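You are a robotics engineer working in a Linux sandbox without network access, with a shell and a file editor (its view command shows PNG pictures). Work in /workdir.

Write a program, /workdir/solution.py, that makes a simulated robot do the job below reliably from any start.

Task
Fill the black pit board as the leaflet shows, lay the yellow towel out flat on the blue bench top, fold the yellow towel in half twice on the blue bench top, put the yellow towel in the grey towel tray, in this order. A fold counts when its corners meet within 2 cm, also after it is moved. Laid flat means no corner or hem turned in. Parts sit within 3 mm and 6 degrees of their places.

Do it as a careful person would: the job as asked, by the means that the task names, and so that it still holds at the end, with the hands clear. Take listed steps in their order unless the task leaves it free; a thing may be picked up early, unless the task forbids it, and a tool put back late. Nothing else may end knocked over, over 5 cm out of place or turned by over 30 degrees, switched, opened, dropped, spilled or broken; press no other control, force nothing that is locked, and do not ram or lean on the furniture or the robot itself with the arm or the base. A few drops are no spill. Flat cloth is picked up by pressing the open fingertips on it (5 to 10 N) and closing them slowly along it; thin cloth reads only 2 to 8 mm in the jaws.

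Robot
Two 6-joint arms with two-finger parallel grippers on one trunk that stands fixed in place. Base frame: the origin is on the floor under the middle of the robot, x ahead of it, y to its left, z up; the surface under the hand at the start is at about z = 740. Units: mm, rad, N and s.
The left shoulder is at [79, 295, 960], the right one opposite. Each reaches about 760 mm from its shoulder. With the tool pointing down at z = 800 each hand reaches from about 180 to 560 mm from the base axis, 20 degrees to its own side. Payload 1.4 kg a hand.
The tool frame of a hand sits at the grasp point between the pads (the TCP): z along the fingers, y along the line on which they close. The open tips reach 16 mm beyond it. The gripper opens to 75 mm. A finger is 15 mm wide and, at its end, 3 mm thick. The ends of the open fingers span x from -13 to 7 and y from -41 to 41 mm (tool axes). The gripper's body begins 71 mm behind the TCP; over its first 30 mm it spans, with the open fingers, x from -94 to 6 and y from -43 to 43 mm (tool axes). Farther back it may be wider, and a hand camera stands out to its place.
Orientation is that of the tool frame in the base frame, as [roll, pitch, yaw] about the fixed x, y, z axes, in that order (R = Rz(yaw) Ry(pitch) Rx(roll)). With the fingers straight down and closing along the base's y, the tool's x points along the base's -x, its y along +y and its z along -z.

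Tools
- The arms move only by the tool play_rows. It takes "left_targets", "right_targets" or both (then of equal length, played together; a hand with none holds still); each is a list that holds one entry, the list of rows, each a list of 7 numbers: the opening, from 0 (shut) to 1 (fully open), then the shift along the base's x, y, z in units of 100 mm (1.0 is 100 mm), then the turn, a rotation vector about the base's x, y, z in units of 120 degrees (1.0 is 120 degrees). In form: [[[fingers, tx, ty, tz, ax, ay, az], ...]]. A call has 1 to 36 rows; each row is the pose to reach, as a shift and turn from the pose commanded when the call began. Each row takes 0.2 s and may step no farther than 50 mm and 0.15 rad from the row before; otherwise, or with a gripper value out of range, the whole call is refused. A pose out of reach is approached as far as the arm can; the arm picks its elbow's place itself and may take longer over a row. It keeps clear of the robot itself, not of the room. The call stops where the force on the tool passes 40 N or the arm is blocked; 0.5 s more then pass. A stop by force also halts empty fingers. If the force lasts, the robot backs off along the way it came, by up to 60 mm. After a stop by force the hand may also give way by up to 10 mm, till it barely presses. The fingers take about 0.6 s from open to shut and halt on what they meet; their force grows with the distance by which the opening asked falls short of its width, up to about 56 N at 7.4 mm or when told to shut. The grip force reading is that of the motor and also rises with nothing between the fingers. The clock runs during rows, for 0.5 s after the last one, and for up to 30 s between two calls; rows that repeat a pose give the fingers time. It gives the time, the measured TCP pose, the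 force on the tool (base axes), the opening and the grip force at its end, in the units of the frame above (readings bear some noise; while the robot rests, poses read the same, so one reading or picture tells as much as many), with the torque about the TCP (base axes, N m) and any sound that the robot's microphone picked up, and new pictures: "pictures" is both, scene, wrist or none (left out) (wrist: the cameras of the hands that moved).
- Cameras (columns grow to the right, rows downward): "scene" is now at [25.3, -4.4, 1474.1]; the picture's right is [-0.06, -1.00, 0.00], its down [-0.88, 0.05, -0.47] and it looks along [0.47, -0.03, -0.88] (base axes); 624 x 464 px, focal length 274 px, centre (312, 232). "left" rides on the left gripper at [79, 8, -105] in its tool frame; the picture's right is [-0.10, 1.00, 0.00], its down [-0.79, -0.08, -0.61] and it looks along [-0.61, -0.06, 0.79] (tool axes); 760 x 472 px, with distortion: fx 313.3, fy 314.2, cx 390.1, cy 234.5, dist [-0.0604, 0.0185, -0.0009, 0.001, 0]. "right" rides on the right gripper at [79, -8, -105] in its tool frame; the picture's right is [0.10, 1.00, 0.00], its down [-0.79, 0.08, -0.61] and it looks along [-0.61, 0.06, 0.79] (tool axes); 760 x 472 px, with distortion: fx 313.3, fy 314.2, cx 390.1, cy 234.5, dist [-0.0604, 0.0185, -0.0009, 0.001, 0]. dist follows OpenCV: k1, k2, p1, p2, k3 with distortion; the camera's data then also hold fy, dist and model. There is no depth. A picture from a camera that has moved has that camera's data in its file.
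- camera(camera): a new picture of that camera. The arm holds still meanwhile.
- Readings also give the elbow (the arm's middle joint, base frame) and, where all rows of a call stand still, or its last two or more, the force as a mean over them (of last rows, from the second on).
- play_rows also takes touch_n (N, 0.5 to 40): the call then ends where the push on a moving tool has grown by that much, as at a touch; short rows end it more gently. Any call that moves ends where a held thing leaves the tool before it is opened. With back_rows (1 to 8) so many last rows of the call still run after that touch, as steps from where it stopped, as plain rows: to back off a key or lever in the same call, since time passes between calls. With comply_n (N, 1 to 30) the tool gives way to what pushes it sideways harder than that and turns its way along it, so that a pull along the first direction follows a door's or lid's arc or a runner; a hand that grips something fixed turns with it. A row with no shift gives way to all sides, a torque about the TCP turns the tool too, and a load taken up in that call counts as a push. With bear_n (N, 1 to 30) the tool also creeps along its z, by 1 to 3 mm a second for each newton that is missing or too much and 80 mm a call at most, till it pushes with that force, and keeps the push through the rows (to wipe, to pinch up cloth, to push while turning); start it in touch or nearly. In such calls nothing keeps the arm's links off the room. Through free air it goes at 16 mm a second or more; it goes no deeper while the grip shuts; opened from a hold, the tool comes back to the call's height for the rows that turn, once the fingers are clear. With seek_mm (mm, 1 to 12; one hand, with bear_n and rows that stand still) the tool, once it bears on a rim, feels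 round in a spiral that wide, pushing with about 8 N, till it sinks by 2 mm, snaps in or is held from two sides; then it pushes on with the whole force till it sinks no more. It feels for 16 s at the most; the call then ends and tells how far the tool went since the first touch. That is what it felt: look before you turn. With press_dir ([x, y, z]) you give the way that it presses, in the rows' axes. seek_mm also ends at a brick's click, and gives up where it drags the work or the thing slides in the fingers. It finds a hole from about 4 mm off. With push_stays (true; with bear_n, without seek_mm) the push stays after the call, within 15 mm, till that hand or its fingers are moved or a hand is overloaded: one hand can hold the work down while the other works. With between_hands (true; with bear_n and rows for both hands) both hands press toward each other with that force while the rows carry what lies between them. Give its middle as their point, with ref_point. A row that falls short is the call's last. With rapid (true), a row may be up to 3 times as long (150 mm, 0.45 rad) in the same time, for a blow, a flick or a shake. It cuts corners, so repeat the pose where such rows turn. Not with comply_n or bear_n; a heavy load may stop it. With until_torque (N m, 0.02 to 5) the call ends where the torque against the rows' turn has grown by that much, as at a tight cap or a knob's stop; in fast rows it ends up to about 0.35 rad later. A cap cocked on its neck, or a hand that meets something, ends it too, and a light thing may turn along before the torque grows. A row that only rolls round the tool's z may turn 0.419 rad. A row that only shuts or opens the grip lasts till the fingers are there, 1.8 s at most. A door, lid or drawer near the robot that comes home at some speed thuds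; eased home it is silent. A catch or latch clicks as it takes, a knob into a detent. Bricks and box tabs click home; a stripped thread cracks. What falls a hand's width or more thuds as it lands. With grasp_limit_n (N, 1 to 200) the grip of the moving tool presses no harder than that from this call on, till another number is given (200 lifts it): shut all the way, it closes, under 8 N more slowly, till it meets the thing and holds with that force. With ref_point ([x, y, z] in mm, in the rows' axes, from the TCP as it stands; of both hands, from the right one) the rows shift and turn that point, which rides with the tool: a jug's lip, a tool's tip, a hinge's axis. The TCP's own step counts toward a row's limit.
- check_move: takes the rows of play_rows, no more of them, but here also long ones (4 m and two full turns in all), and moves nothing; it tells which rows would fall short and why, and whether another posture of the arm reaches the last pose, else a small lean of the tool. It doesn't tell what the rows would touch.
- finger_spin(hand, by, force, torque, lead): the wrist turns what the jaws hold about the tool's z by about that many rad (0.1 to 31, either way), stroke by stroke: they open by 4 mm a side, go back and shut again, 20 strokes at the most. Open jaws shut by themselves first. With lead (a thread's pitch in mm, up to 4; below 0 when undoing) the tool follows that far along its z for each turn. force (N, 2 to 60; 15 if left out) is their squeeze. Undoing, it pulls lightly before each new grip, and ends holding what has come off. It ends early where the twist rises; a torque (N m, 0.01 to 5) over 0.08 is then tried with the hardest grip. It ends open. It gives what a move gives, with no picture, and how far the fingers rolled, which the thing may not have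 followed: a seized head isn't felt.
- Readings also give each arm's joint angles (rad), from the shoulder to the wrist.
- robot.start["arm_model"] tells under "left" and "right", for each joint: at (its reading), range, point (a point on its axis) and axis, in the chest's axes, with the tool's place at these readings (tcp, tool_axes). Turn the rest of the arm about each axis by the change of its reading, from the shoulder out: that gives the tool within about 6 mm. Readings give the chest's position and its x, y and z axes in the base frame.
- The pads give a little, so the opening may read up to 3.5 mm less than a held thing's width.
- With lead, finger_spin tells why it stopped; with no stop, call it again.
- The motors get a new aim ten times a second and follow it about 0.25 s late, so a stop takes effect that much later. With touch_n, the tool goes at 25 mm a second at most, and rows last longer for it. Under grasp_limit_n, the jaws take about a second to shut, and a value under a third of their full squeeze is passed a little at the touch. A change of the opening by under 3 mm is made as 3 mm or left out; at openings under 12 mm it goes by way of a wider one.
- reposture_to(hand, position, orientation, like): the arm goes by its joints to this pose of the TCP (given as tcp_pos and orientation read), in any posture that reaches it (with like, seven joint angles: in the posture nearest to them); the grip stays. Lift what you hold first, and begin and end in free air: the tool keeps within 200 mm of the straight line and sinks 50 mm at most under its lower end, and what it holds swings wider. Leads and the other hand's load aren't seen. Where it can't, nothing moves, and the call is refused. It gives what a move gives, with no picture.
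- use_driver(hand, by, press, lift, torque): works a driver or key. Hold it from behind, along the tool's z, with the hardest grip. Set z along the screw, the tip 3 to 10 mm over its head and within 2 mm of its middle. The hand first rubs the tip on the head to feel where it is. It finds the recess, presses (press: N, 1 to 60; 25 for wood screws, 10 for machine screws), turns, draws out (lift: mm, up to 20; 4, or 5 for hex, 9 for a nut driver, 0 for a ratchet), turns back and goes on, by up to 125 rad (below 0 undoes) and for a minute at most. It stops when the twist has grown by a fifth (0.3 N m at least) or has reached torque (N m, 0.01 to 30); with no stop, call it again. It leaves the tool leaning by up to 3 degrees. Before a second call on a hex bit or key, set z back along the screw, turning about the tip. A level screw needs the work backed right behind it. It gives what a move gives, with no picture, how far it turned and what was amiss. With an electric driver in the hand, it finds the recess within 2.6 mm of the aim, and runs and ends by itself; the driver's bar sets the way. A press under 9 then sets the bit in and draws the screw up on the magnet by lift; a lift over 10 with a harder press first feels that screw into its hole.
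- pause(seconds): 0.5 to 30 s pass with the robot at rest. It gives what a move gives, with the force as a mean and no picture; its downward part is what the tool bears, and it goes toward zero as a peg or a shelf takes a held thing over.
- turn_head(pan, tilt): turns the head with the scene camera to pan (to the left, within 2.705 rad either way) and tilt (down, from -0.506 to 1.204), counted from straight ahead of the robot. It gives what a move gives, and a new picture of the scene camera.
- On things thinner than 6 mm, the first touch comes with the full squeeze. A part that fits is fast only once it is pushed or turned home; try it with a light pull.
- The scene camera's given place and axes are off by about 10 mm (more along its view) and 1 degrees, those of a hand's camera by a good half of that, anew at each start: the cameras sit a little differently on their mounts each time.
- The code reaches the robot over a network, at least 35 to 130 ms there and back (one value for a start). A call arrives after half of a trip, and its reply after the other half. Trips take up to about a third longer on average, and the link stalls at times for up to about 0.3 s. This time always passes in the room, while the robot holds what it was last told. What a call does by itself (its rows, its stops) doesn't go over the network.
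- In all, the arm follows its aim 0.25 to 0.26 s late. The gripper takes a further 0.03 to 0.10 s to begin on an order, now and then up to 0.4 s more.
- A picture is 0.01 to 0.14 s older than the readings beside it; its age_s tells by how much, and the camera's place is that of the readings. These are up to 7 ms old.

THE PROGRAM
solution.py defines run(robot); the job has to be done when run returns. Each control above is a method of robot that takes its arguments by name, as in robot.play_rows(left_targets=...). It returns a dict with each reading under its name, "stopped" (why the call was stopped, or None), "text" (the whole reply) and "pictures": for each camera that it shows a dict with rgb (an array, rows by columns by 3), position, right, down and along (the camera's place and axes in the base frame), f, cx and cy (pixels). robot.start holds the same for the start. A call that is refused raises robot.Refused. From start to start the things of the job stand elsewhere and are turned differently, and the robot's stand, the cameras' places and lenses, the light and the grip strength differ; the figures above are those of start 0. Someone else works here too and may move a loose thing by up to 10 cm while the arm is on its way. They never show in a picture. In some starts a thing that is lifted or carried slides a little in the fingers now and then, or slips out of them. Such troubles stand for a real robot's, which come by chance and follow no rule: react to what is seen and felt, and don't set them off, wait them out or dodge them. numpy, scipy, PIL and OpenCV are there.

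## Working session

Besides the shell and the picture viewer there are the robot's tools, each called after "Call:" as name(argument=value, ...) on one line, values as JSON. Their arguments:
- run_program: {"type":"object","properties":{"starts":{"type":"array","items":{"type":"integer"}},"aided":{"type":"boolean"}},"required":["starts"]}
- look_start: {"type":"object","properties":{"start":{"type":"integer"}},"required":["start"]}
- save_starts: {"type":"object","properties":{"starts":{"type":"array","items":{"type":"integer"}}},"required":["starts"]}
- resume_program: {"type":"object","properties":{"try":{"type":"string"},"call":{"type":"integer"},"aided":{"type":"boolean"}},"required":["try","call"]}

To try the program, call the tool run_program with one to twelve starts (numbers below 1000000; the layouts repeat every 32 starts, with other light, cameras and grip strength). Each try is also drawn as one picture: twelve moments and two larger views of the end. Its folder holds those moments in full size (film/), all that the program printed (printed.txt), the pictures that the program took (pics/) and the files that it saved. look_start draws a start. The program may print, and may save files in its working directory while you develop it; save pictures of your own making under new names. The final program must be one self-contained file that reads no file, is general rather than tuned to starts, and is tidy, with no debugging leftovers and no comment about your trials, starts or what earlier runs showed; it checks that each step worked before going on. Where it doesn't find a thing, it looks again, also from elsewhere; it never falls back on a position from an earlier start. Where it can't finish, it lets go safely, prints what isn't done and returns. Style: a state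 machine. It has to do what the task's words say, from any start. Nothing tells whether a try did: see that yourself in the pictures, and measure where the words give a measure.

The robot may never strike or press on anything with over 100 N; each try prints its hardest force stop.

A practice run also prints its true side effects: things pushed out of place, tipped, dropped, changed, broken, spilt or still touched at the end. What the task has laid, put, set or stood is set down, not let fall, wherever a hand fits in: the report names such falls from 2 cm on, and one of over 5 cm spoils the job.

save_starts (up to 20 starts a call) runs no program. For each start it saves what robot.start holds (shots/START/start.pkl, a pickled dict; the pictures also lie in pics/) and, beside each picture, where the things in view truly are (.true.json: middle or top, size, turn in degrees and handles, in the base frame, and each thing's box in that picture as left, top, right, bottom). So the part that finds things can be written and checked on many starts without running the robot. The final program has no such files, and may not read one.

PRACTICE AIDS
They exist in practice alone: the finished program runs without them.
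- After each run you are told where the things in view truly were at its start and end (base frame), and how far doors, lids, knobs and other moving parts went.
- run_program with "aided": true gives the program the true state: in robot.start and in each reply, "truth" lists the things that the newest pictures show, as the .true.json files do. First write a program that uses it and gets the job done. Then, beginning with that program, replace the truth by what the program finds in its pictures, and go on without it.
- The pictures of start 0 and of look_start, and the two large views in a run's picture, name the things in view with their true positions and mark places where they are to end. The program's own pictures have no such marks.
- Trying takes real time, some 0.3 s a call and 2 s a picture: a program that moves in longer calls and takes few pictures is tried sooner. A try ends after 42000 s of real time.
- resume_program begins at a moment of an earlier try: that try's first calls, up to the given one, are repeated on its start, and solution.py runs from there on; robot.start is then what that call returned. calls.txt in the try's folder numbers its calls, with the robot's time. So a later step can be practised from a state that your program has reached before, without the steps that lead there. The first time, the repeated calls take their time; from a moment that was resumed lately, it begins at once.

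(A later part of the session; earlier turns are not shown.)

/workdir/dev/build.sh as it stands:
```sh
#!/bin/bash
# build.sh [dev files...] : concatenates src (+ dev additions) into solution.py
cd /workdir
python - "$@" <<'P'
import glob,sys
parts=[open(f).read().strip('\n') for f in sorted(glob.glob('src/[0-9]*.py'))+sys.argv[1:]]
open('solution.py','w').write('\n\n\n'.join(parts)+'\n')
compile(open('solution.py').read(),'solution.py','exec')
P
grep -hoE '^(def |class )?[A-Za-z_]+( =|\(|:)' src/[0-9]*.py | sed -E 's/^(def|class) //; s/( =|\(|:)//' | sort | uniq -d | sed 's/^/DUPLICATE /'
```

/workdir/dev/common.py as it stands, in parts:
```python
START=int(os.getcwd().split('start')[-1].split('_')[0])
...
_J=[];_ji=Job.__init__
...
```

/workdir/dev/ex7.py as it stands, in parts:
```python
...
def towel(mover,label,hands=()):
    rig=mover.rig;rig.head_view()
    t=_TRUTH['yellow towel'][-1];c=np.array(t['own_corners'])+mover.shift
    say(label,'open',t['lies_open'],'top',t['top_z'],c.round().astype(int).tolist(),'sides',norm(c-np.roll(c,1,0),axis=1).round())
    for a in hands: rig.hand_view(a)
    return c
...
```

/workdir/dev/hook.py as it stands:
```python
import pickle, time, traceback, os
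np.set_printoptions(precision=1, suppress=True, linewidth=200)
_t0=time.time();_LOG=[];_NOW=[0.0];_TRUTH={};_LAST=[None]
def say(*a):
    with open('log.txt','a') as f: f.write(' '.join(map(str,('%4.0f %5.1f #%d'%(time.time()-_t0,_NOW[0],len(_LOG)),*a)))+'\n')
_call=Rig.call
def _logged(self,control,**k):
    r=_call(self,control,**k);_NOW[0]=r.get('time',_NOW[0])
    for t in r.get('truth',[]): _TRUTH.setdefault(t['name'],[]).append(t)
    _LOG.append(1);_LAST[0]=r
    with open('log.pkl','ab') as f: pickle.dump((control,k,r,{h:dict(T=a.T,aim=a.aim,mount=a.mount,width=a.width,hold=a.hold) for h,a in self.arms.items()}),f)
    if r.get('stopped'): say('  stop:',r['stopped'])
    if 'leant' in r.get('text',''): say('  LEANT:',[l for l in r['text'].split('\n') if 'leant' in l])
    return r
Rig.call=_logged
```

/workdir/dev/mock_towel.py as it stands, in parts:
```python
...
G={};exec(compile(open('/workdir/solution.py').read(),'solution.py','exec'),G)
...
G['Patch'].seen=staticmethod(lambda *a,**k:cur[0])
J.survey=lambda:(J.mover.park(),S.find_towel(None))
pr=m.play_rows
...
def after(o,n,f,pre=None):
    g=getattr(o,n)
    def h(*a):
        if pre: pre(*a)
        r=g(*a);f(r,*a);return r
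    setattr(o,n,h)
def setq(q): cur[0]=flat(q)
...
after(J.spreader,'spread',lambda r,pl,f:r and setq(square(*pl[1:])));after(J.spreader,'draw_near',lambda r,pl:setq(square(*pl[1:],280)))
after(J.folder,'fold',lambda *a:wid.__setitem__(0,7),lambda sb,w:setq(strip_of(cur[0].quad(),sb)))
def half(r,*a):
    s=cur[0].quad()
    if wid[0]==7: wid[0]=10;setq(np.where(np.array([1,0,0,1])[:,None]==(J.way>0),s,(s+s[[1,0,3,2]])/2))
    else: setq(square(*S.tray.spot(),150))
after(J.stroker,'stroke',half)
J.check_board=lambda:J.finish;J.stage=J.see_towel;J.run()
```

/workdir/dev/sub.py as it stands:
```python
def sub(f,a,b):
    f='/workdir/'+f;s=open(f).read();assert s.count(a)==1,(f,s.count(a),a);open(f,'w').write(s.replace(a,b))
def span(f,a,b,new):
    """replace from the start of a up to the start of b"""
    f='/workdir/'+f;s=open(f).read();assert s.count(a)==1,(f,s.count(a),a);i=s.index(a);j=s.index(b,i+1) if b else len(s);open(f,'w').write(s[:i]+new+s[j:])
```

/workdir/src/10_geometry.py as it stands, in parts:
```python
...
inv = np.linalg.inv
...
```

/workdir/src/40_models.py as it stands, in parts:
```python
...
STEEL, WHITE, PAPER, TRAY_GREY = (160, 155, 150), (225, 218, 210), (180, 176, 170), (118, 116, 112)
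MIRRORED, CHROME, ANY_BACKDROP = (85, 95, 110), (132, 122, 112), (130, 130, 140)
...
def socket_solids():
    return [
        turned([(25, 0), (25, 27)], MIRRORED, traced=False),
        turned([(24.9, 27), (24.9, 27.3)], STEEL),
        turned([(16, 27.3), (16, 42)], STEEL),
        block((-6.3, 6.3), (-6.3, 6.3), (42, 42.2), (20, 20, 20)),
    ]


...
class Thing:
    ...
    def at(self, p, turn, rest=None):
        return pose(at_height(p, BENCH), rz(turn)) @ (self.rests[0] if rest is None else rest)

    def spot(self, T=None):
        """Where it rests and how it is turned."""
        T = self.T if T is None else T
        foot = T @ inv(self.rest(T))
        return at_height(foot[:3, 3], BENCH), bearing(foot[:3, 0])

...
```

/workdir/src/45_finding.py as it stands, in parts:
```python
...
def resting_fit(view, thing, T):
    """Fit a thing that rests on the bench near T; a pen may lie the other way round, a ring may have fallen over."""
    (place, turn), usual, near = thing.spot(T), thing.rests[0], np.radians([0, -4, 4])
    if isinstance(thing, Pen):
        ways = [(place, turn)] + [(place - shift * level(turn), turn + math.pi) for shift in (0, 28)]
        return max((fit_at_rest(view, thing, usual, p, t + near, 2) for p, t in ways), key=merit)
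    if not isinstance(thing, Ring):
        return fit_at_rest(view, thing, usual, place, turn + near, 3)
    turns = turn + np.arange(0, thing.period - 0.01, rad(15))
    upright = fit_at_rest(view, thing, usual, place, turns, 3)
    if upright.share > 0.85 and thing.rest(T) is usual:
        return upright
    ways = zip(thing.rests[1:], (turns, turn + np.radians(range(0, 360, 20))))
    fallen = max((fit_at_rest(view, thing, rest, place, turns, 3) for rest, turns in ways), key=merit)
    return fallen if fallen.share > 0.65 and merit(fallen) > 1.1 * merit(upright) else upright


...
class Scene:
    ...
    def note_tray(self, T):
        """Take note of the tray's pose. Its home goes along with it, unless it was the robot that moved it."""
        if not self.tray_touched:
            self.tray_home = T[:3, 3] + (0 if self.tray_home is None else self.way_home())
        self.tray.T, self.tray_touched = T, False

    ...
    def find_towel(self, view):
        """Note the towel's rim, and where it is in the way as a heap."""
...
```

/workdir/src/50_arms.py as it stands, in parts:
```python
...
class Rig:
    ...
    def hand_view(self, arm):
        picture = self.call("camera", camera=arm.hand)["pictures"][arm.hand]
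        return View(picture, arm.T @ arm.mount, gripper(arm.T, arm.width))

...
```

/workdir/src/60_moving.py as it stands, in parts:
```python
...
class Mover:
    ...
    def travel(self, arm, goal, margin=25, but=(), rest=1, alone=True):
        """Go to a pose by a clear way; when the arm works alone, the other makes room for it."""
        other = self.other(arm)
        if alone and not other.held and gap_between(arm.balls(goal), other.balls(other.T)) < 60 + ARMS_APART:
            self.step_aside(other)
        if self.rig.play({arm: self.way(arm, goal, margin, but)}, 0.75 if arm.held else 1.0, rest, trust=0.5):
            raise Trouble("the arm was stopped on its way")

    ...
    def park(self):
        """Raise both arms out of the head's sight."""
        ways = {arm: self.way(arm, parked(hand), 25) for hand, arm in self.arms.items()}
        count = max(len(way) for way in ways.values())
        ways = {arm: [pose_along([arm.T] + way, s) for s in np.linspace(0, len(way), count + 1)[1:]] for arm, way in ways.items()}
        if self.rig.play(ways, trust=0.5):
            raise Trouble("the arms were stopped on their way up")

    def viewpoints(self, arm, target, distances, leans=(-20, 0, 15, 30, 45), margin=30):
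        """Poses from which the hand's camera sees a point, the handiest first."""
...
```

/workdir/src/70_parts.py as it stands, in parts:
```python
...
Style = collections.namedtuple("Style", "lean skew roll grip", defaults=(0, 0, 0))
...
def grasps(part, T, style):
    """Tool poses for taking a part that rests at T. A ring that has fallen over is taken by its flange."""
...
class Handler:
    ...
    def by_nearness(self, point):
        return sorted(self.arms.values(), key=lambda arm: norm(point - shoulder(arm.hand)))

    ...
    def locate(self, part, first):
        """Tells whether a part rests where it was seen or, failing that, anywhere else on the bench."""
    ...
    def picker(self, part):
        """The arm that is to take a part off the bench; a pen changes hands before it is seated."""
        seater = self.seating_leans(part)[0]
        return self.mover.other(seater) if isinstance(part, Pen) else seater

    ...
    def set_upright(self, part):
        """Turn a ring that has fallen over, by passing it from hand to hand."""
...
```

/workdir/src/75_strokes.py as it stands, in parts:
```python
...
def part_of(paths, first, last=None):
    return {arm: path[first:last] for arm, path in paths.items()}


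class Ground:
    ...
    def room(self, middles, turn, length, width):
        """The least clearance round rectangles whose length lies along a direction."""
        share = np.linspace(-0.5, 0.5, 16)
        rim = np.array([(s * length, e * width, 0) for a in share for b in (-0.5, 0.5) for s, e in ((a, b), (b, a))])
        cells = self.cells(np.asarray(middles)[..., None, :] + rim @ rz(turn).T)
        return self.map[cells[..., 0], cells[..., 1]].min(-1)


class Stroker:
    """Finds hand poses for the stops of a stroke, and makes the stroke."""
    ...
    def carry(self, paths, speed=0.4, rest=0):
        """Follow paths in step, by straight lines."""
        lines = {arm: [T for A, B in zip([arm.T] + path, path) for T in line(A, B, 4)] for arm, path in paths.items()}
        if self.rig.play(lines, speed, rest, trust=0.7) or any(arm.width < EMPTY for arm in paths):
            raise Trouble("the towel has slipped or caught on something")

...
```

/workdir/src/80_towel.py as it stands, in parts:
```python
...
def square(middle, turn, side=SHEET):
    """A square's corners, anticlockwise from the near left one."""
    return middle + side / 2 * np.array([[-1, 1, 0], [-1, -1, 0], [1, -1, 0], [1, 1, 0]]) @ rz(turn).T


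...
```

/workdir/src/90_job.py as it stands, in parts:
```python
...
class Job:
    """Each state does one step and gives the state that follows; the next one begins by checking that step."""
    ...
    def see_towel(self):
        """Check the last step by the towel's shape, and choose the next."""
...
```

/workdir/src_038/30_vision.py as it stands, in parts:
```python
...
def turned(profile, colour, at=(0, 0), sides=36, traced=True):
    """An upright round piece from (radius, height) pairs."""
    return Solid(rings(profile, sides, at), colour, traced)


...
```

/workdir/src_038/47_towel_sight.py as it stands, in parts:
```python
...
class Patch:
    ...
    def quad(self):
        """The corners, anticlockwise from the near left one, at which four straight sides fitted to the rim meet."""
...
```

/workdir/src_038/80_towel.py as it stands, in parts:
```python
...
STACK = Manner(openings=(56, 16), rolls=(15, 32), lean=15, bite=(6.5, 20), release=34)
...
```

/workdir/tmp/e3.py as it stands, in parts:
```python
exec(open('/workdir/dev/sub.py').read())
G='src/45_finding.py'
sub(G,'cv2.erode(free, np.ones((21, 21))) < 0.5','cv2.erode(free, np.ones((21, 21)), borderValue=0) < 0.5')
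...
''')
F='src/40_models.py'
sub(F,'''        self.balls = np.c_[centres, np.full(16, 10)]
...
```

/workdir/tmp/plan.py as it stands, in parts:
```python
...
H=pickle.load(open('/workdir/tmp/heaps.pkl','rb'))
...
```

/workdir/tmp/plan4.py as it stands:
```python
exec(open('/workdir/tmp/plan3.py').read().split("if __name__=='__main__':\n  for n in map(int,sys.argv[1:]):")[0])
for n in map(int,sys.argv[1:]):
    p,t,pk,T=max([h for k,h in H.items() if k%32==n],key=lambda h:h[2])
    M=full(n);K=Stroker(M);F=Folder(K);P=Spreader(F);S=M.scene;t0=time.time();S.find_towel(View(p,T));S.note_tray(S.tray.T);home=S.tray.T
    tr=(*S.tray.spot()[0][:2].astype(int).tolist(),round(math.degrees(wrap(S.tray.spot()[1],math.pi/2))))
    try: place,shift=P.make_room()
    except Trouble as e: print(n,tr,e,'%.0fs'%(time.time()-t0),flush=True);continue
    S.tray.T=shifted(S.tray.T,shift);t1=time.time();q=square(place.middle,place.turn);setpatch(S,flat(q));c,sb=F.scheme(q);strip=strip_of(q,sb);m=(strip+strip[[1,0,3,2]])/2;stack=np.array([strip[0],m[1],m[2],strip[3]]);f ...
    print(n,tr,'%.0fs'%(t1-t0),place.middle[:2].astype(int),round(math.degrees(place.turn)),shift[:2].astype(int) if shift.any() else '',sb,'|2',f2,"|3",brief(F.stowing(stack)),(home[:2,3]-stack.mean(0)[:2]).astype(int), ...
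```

View /workdir/tmp/a.png

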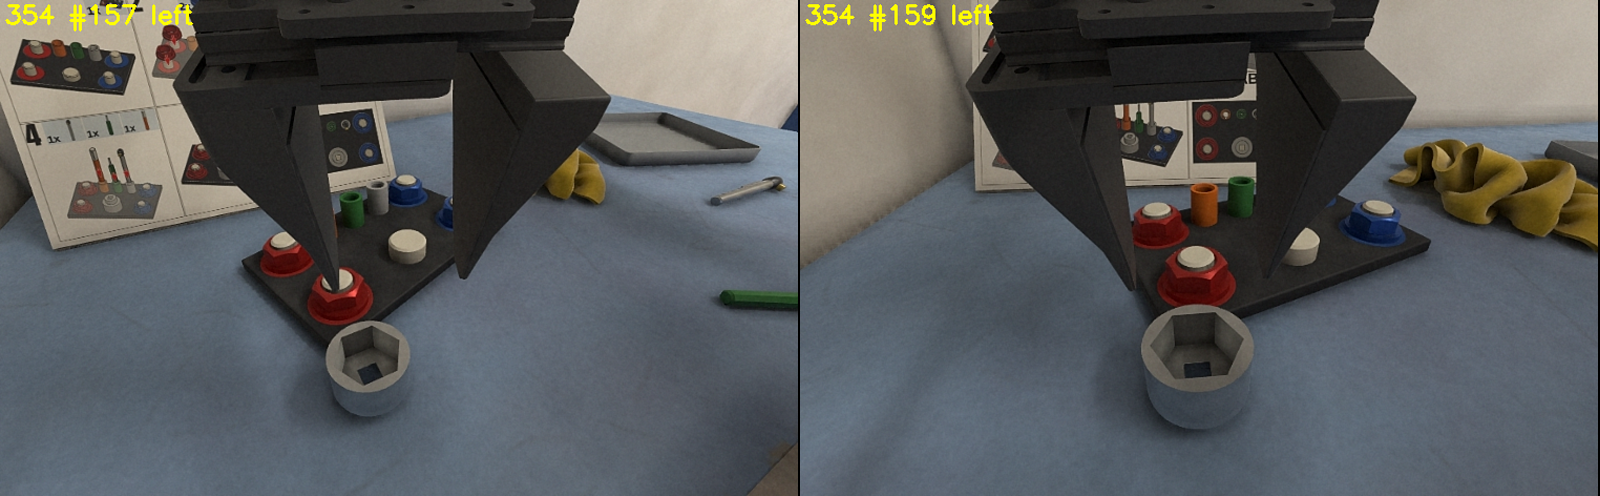

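```bash
cd /workdir; sed -n '/^class Solid/,/^def block/p; /^class Outline/,/^def slide/p' src/30_vision.py; grep -n "^def turned" -A3 src/30_vision.py;  grep -n "^def rings" -A4 src/30_vision.py
```

```text
class Solid:
    """A convex piece of a thing. With no colour it only hides what lies behind it; a shiny one has vague rims."""

    def __init__(self, points, colour=None, traced=True, shiny=False):
        points = np.array(points, float)
        hull = ConvexHull(points)
        self.points = points[hull.vertices]
        self.planes = np.unique(hull.equations.round(5), axis=0)
        self.low, self.high = self.points.min(0), self.points.max(0)
        self.centre = (self.low + self.high) / 2
        self.radius = norm(self.points - self.centre, axis=1).max()
        self.tone = np.full(3, np.nan) if colour is None else tone(colour)
        self.traced, self.shiny = traced and colour is not None, shiny

    def depth(self, origin, rays):
        """How far each unit ray runs till it meets the piece."""
        depth = np.full(len(rays), np.inf)
        middle = self.centre - origin
        near = np.flatnonzero(middle @ middle - (rays @ middle) ** 2 < self.radius**2)
        if len(near):
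            slope = rays[near] @ self.planes[:, :3].T
            reach = -(self.planes[:, :3] @ origin + self.planes[:, 3]) / np.where(slope == 0, 1e-12, slope)
            enter = np.where(slope < 0, reach, -np.inf).max(1)
            leave = np.where(slope >= 0, reach, np.inf).min(1)
            depth[near] = np.where((enter < leave) & (leave > 0), enter, np.inf)
        return depth


def rings(profile, sides, at=(0, 0), turn=0.0):
    a = turn + np.arange(sides) * 2 * math.pi / sides
    return np.vstack([np.c_[at[0] + r * np.cos(a), at[1] + r * np.sin(a), np.full(sides, z)] for r, z in profile])


def turned(profile, colour, at=(0, 0), sides=36, traced=True):
    """An upright round piece from (radius, height) pairs."""
    return Solid(rings(profile, sides, at), colour, traced)


def block(xs, ys, zs, colour=None, traced=True):
class Outline:
    """Points on the visible rims of a thing, with their normals and the contrast expected there."""

    def __init__(self, view, solids, T, spacing=3.5, behind=None, clear=2.0):
        to_camera = inv(view.T) @ T
        points, outward, owner = [np.zeros((0, 3))], [np.zeros((0, 2))], [np.zeros(0, np.int64)]
        for solid in solids:
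            local = apply(to_camera, solid.points)
            if not solid.traced or local[:, 2].min() < 8:
                continue
            flat = local[:, :2] / local[:, 2:] * view.focal[0]
            ring = cv2.convexHull(flat.astype(np.float32), returnPoints=False).ravel()
            ring = np.r_[ring, ring[0]]
            steps = np.diff(flat[ring], axis=0)
            run = np.r_[0, np.cumsum(norm(steps, axis=1))]
            s = np.arange(spacing / 2, run[-1], max(spacing, run[-1] / 300))
            k = np.searchsorted(run, s, "right") - 1
            share = ((s - run[k]) / (run[k + 1] - run[k]))[:, None]
            points.append(solid.points[ring[k]] * (1 - share) + solid.points[ring[k + 1]] * share)
            outward.append(unit(steps[k])[:, ::-1] * [1, -1])
            owner.append(np.full(len(s), id(solid)))
        points, outward, owner = np.vstack(points), np.vstack(outward), np.concatenate(owner)
        local = apply(to_camera, points)
        shown = view.shows(view.pixels(local), 5)
        points, outward, owner, local = points[shown], outward[shown], owner[shown], local[shown]
        aside = np.c_[outward, np.zeros(len(local))] * local[:, 2:] / view.focal[0]
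        rays = unit(np.vstack([local - aside, local + aside, local + clear * aside])) @ view.T[:3, :3].T
        depth, which, tones = first_hit(view.things + [(solids, T)], view.eye, rays)
        if behind is not None:
            tones[np.isinf(depth)] = tone(behind)
        inner, outer, beyond = tones.reshape(3, -1, 3)
        good = (which[: len(owner)] == owner) & (norm(inner - outer, axis=1) > 0.1) & ~np.isnan(beyond[:, 0])
        good &= depth.reshape(3, -1)[1] > norm(local, axis=1) - 6
        self.points, self.owner, self.contrast = points[good], owner[good], (inner - outer)[good]
        self.uv = view.pixels(local[good])
        along = view.pixels((local + aside[:, [1, 0, 2]] * [1, -1, 0])[good]) - self.uv
        self.normal = unit(along)[:, ::-1] * [-1, 1]
        self.shiny = np.isin(self.owner, [id(solid) for solid in solids if solid.shiny])
        self.contrast[self.shiny & (abs(self.contrast[:, 0]) < 0.35), 0] = 0
        self.vagueness = np.where(self.shiny, np.maximum(1.5, 1.1 * view.focal[0] / local[good, 2]), 1.0)

    def search(self, view, reach):
        """For each point, how far along its normal the expected contrast lies, and how clear it is."""
        if not len(self.uv):
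            return np.zeros(0), np.zeros(0)
        s = np.arange(-reach - 3, reach + 3.01, 0.5)
        line = self.uv[:, None] + s[:, None] * self.normal[:, None]
        size = norm(self.contrast, axis=1) + 1e-6
        profile = np.einsum("nsc,nc->ns", view.sample(view.tones, line), self.contrast / size[:, None])
        drop = (profile[:, :-6] - profile[:, 6:]) / (np.minimum(size, 0.7) / self.vagueness).clip(0.1)[:, None]
        peak = (drop[:, 3:-3] >= drop[:, 2:-4]) & (drop[:, 3:-3] > drop[:, 4:-2])
        strength = np.tanh(2.5 * drop[:, 3:-3]) * peak
        best = (strength * np.exp(-0.5 * (s[6:-6] / reach) ** 2)).argmax(1)
        found, clarity = s[6:-6][best], strength[np.arange(len(best)), best]
        fine = np.arange(-3, 3.01, 0.5)
        for _ in range(2):
            rgb = view.sample(view.rgb, self.uv[:, None] + (found[:, None] + fine)[..., None] * self.normal[:, None])
            slope = np.einsum("nsc,nc->ns", -np.diff(rgb, axis=1), unit(rgb[:, 2] - rgb[:, -3]))
            weight = np.maximum(slope, 0) ** 2 * np.exp(-0.5 * ((fine[1:] - 0.25) / 2) ** 2) + 1e-9
            found = found + ~self.shiny * (weight @ (fine[1:] - 0.25)) / weight.sum(1)
        return found, np.where(clarity > 0.3, clarity, 0)


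def slopes(view, blur):
    """Half-size maps of the tones' slopes along columns and rows, with their size evened out."""
    small = cv2.GaussianBlur(cv2.pyrDown(view.tones), (0, 0), 0.7)
    both = np.dstack([cv2.Sobel(small, -1, 1, 0), cv2.Sobel(small, -1, 0, 1)]) / 8
    both /= norm(both, axis=2, keepdims=True) + 0.04
    return cv2.GaussianBlur(both, (0, 0), blur)


def slide(view, solids, guesses, reach, behind=None, blur=1.0):
43:def turned(profile, colour, at=(0, 0), sides=36, traced=True):
44-    """An upright round piece from (radius, height) pairs."""
45-    return Solid(rings(profile, sides, at), colour, traced)
46-
38:def rings(profile, sides, at=(0, 0), turn=0.0):
39-    a = turn + np.arange(sides) * 2 * math.pi / sides
40-    return np.vstack([np.c_[at[0] + r * np.cos(a), at[1] + r * np.sin(a), np.full(sides, z)] for r, z in profile])
41-
42-
```

```bash
cd /workdir; python - <<'P'
exec(open('dev/sub.py').read())
sub('src/40_models.py','''        turned([(25, 0), (25, 27)], MIRRORED, traced=False),
''','''        turned([(21.4, -0.2), (21.4, -0.1)], (85, 83, 80), sides=6),
        turned([(24.9, -0.1), (24.9, 0)], STEEL),
        turned([(25, 0), (25, 27)], MIRRORED, traced=False),
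''')
sub('src/45_finding.py',"fallen.share > 0.65 and merit","fallen.share > 0.65 and fallen.count > 25 and merit")
P
timeout 500 python tmp/t27.py 038_start354 038_start382 038_start352 038_start377
```

```text
038_start354 39 right 39
   180 1 sock 157 226 0.40/34 0.93/113 0.32/19 0.4
   180 1 sock 159 173 0.22/24 0.92/145 0.22/16 0.5
   180 1 sock 161 227 0.35/29 0.92/109 0.34/20 0.4
   180 1 sock 165 179 0.32/34 0.81/127 0.27/19 0.4
   180 1 sock 167 226 0.33/28 0.91/111 0.34/20 0.4
   180 1 sock 171 179 0.33/35 0.88/137 0.22/14 0.4
038_start382 12 right 12
   180 1 blue 117 232 0.56/33 0.97/60 0.62/39 0.3
   180 1 blue 119 162 0.48/39 1.00/85 0.42/39 0.3
   180 1 blue 155 229 0.56/35 0.98/61 0.61/39 0.3
   180 1 blue 157 163 0.46/37 0.96/82 0.43/40 0.3
   180 1 blue 236 229 0.56/33 0.97/60 0.61/39 0.3
   180 1 blue 238 171 0.56/44 0.96/76 0.52/44 0.3
038_start352 9 right 9
038_start377 13 right 13
   0 0 blue 65 230 0.00/0 0.00/0 0.00/0 0.1
```

```bash
cd /workdir; cat > dev/short.py <<'P'
STROKES_ALLOWED,SETBACKS_ALLOWED=11,8
FLIP={385:'red wheel nut',390:'socket',394:'blue wheel nut',397:'socket'}
_fp=Job.find_part
def _find(J):
    global upright_holds
    p=next((p for p in J.scene.parts if p.seat is None),None)
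    if p and p.name==FLIP.get(START) and not getattr(J,'flipped',0):
        J.flipped=1;H=J.handler;H.locate(p,H.picker(p));old=upright_holds;say('FLIP')
        upright_holds=lambda part,lean:[inv(g)@T for T in [part.at([0,0],0,part.rests[1])] for g in grasps(part,T,Style(lean))]
        try: H.set_upright(p)
        finally: upright_holds=old
    return _fp(J)
_find.__name__='find_part';Job.find_part=_find
_lay0=Stroker.lay
def _lay1(S,paths,m):
    if m is STACK:
        for a,b in((0,1),(1,3),(3,5)): S.carry(part_of(paths,a,b))
        paths=part_of(paths,5)
    _lay0(S,paths,m)
    if m is STACK:
        J=_J[0];J.LAST=True;J.see_towel();a=J.handler.by_nearness(J.scene.towel.middle)[0];room=J.mover.room(a)
        for T in J.mover.viewpoints(a,J.scene.towel.middle-[40,-40,0],(200,260,330),leans=(30,45,60)):
            if room(T)>25: J.mover.travel(a,T);J.rig.hand_view(a);break
Stroker.lay=_lay1
_lo=Job.lay_out
def _lay(J): return None if getattr(J,'LAST',0) else _lo(J)
_lay.__name__='lay_out';Job.lay_out=_lay
P
python - <<'P'
exec(open('dev/sub.py').read())
f='dev/mock_towel.py'
sub(f,"lambda sb,w:setq","lambda sb:setq")
span(f,"def half(r,*a):","J.check_board=",'''def half(r,paths,m):
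    s=cur[0].quad()
    if m is G['END']: wid[0]=10;setq(np.where(np.array([1,0,0,1])[:,None]>0,s,(s+s[[1,0,3,2]])/2))
    if m is G['STACK']: setq(square(*S.tray.spot(),150))
after(J.stroker,'lay',half)
''')
sub(f,"J.survey=lambda:(J.mover.park(),S.find_towel(None))","J.survey=lambda:(J.mover.park(),S.find_towel(None),S.note_tray(S.tray.T));S.note_tray(S.tray.T)")
P
dev/build.sh dev/hook.py dev/common.py dev/towel_log.py dev/short.py; (timeout 550 python dev/mock.py 385 > tmp/o1.txt 2>&1 &); timeout 300 python dev/mock_towel.py 384 2>&1 | tail -5; grep -E '>|PRINT|TROUBLE|slide|shut' tmp/mock_start384/log.txt | cut -c1-170; timeout 250 python dev/mock.py 390 2>&1 | tail -3; tail -3 tmp/o1.txt; for s in 385 390; do grep -A16 FLIP tmp/mock_start$s/log.txt | cut -c1-170; tail -2 tmp/mock_start$s/log.txt | cut -c1-200; done
```

```text
The board is filled, and the folded towel lies in the tray.
   0   3.5 #1 >lay_out area 0.385 sides [165 227 180 170] flaw 16 q01 [[418,71],[360,-83]]
   3  18.1 #9 slide_tray [   0. -120.    0.]
   3  21.4 #10 >lay_out area 0.385 sides [165 227 180 170] flaw 16 q01 [[418,71],[360,-83]]
   7  36.5 #19 shut CORNER [('l', [398, -53], '-58/25/9', '-110/25/19', 'miss', [0, 0, -4], [0, 0, -7], 4), ('r', [568, -93], '11/25/9', '-63/0/18', 'miss', [0, 0, -4], [
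  11  57.3 #29 >fold area 1.000 sides [296 296 296 296] flaw 2 q01 [[357,150],[255,-128]]
  15  72.2 #38 shut HEM [('l', [379, 119], '-110/15/9', '-110/15/27', 'miss', [0, 0, -3], [0, 0, -6], 4), ('r', [292, -119], '70/15/-9', '70/15/-27', 'miss', [0, 0, -3], 
  22  90.3 #51 >fold_again area 0.500 sides [296 148 296 148] flaw 1 q01 [[391,137],[290,-141]]
  23 101.5 #58 shut END [('l', [375, -139], '-20/35/9', '-20/35/-55', 'miss', [0, 0, -5], [0, 0, -8], 7)] was 
  25 115.2 #65 >stow area 0.250 sides [148 148 148 148] flaw 1 q01 [[391,137],[341,-2]]
  25 130.0 #73 slide_tray [  0. 120.   0.]
  25 133.3 #74 >stow area 0.250 sides [148 148 148 148] flaw 1 q01 [[391,137],[341,-2]]
  26 144.1 #81 shut STACK [('r', [429, 7], '-20/15/15', '-13/15/32', 'miss', [0, 0, -7], [0, 0, -10], 10)] was 
  31 161.3 #94 >stow area 0.250 sides [148 148 148 148] flaw 1 q01 [[391,137],[341,-2]]
  33 168.1 #97 >put_tray_back area 0.257 sides [150 150 150 150] flaw 1 q01 [[423,-161],[389,-307]]
  33 169.0 #98 PRINT The board is filled, and the folded towel lies in the tray. 
Setback: a pinch has not taken the layers it should.
Not done: the towel is not folded twice; the towel is not in the tray, or the tray is not back in its place.
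sim time 565 pictures 134 [np.float64(1.6), np.float64(1.5), np.float64(1.6), np.float64(1.4), np.float64(1.5), np.float64(0.9), np.float64(1.1), np.float64(0.9)]
Setback: a pinch has not taken the layers it should.
Not done: the towel is not folded twice; the towel is not in the tray, or the tray is not back in its place.
sim time 525 pictures 122 [np.float64(1.6), np.float64(1.5), np.float64(1.4), np.float64(1.6), np.float64(1.5), np.float64(1.1), np.float64(1.4), np.float64(2.1)]
  31  58.6 #41 FLIP
  33  65.2 #48 pick l w35.0 hold [ 2.5 -0.  24.5] tilt -15.0
  38  91.8 #63 hand_over r w35.0 hold [-2.4  0.   7.1] tilt 160.0
  38  98.5 #66 lower (np.float64(-1.5), array([0, 0, 0]))
  38 100.9 #68 put_aside 
  38 100.9 #68 set_upright 
  39 106.9 #71 locate ('red wheel nut', (array([339.,  72., 750.]), np.float64(1.0)), {})
  42 114.9 #78 pick l w35.0 hold [ 9.6  0.  22.7] tilt -40.0
  43 119.2 #80 sight_seat (True, 'l w35.0 hold [ 9.7 -0.  22.4] tilt -40.1', array([-83.8, -40.2,  78.4]))
  45 120.3 #82 sight_seat (True, 'l w35.0 hold [ 9.7 -0.  22.5] tilt -40.1', array([-84. , -40. ,  52.5]))
  46 121.2 #84 sight_seat (True, 'l w35.0 hold [ 9.7 -0.  22.4] tilt -40.1', array([-84. , -40. ,  47.5]))
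  46 124.3 #87 lower (np.float64(-1.5), array([0, 0, 0]))
  48 126.7 #90 seat ('red wheel nut', '', np.float64(0.96), [('red', np.float64(1.0))])
  49 129.2 #92 locate ('red wheel nut', (array([473., 569., 750.]), np.float64(1.0)), {})
  51 136.6 #99 pick l w35.0 hold [ 9.6  0.  22.7] tilt -40.0
  53 139.7 #101 sight_seat (True, 'l w35.0 hold [ 9.4  0.  22.9] tilt -39.9', array([-84.2,  40.8,  78.6]))
  54 140.8 #103 sight_seat (True, 'l w35.0 hold [ 9.4  0.  22.9] tilt -39.9', array([-84.1,  39.7,  52.3]))
 220 520.5 #413 PRINT Setback: a pinch has not taken the layers it should. 
 220 525.5 #415 PRINT Not done: the towel is not folded twice; the towel is not in the tray, or the tray is not back in its place. 
  75 150.5 #127 FLIP
  77 158.9 #134 pick l w31.0 hold [ 8.3  0.  46. ] tilt -15.0
  85 187.5 #149 hand_over r w31.0 hold [-6.2  0.  -3.3] tilt 160.0
  85 194.6 #152 lower (np.float64(-1.5), array([0, 0, 0]))
  85 197.0 #154 put_aside 
  85 197.0 #154 set_upright 
  87 203.0 #157 locate ('socket', (array([339.,  70., 761.]), np.float64(1.0)), {})
  88 210.4 #164 pick l w31.0 hold [18.   0.  43.4] tilt -30.0
  90 213.9 #166 sight_seat (True, 'l w31.0 hold [17.9  0.  43.4] tilt -29.9', array([  0. , -38. ,  70.4]))
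  91 215.0 #168 sight_seat (True, 'l w31.0 hold [17.8  0.2 43.5] tilt -29.8', array([  0.1, -38.2,  44.4]))
  94 215.9 #170 sight_seat (True, 'l w31.0 hold [17.9  0.2 43.5] tilt -29.9', array([  0. , -37.9,  39.5]))
  94 218.1 #172 lower (np.float64(-1.5), array([0, 0, 0]))
  96 220.5 #175 seat ('socket', '', np.float64(0.63), [('red', np.float64(0.95)), ('red', np.float64(1.0)), ('blu', None), ('blu', np.float64(0.74)), ('soc', np.float64(1
  98 223.6 #177 locate ('valve tool', (array([342., -40., 746.]), np.float64(0.0)), {})
 100 231.2 #184 pick r w12.0 hold [-13.3   0.   18.1] tilt 69.9
 107 253.3 #198 hand_over l w12.0 hold [ 7.3 -0.  59.7] tilt -10.0
 110 257.6 #200 sight_seat (True, 'l w12.0 hold [ 7.3 -0.  59.7] tilt -10.0', array([ 0., 42., 86.]))
 230 560.3 #431 PRINT Setback: a pinch has not taken the layers it should. 
 230 565.1 #433 PRINT Not done: the towel is not folded twice; the towel is not in the tray, or the tray is not back in its place. 
```

```bash
cd /workdir; rm -rf src_039; cp -r src src_039; df -h /workdir | tail -1; du -sh runs
```

```text
/dev/vda        252G   12G   71G  14% /
8.4G	runs
```

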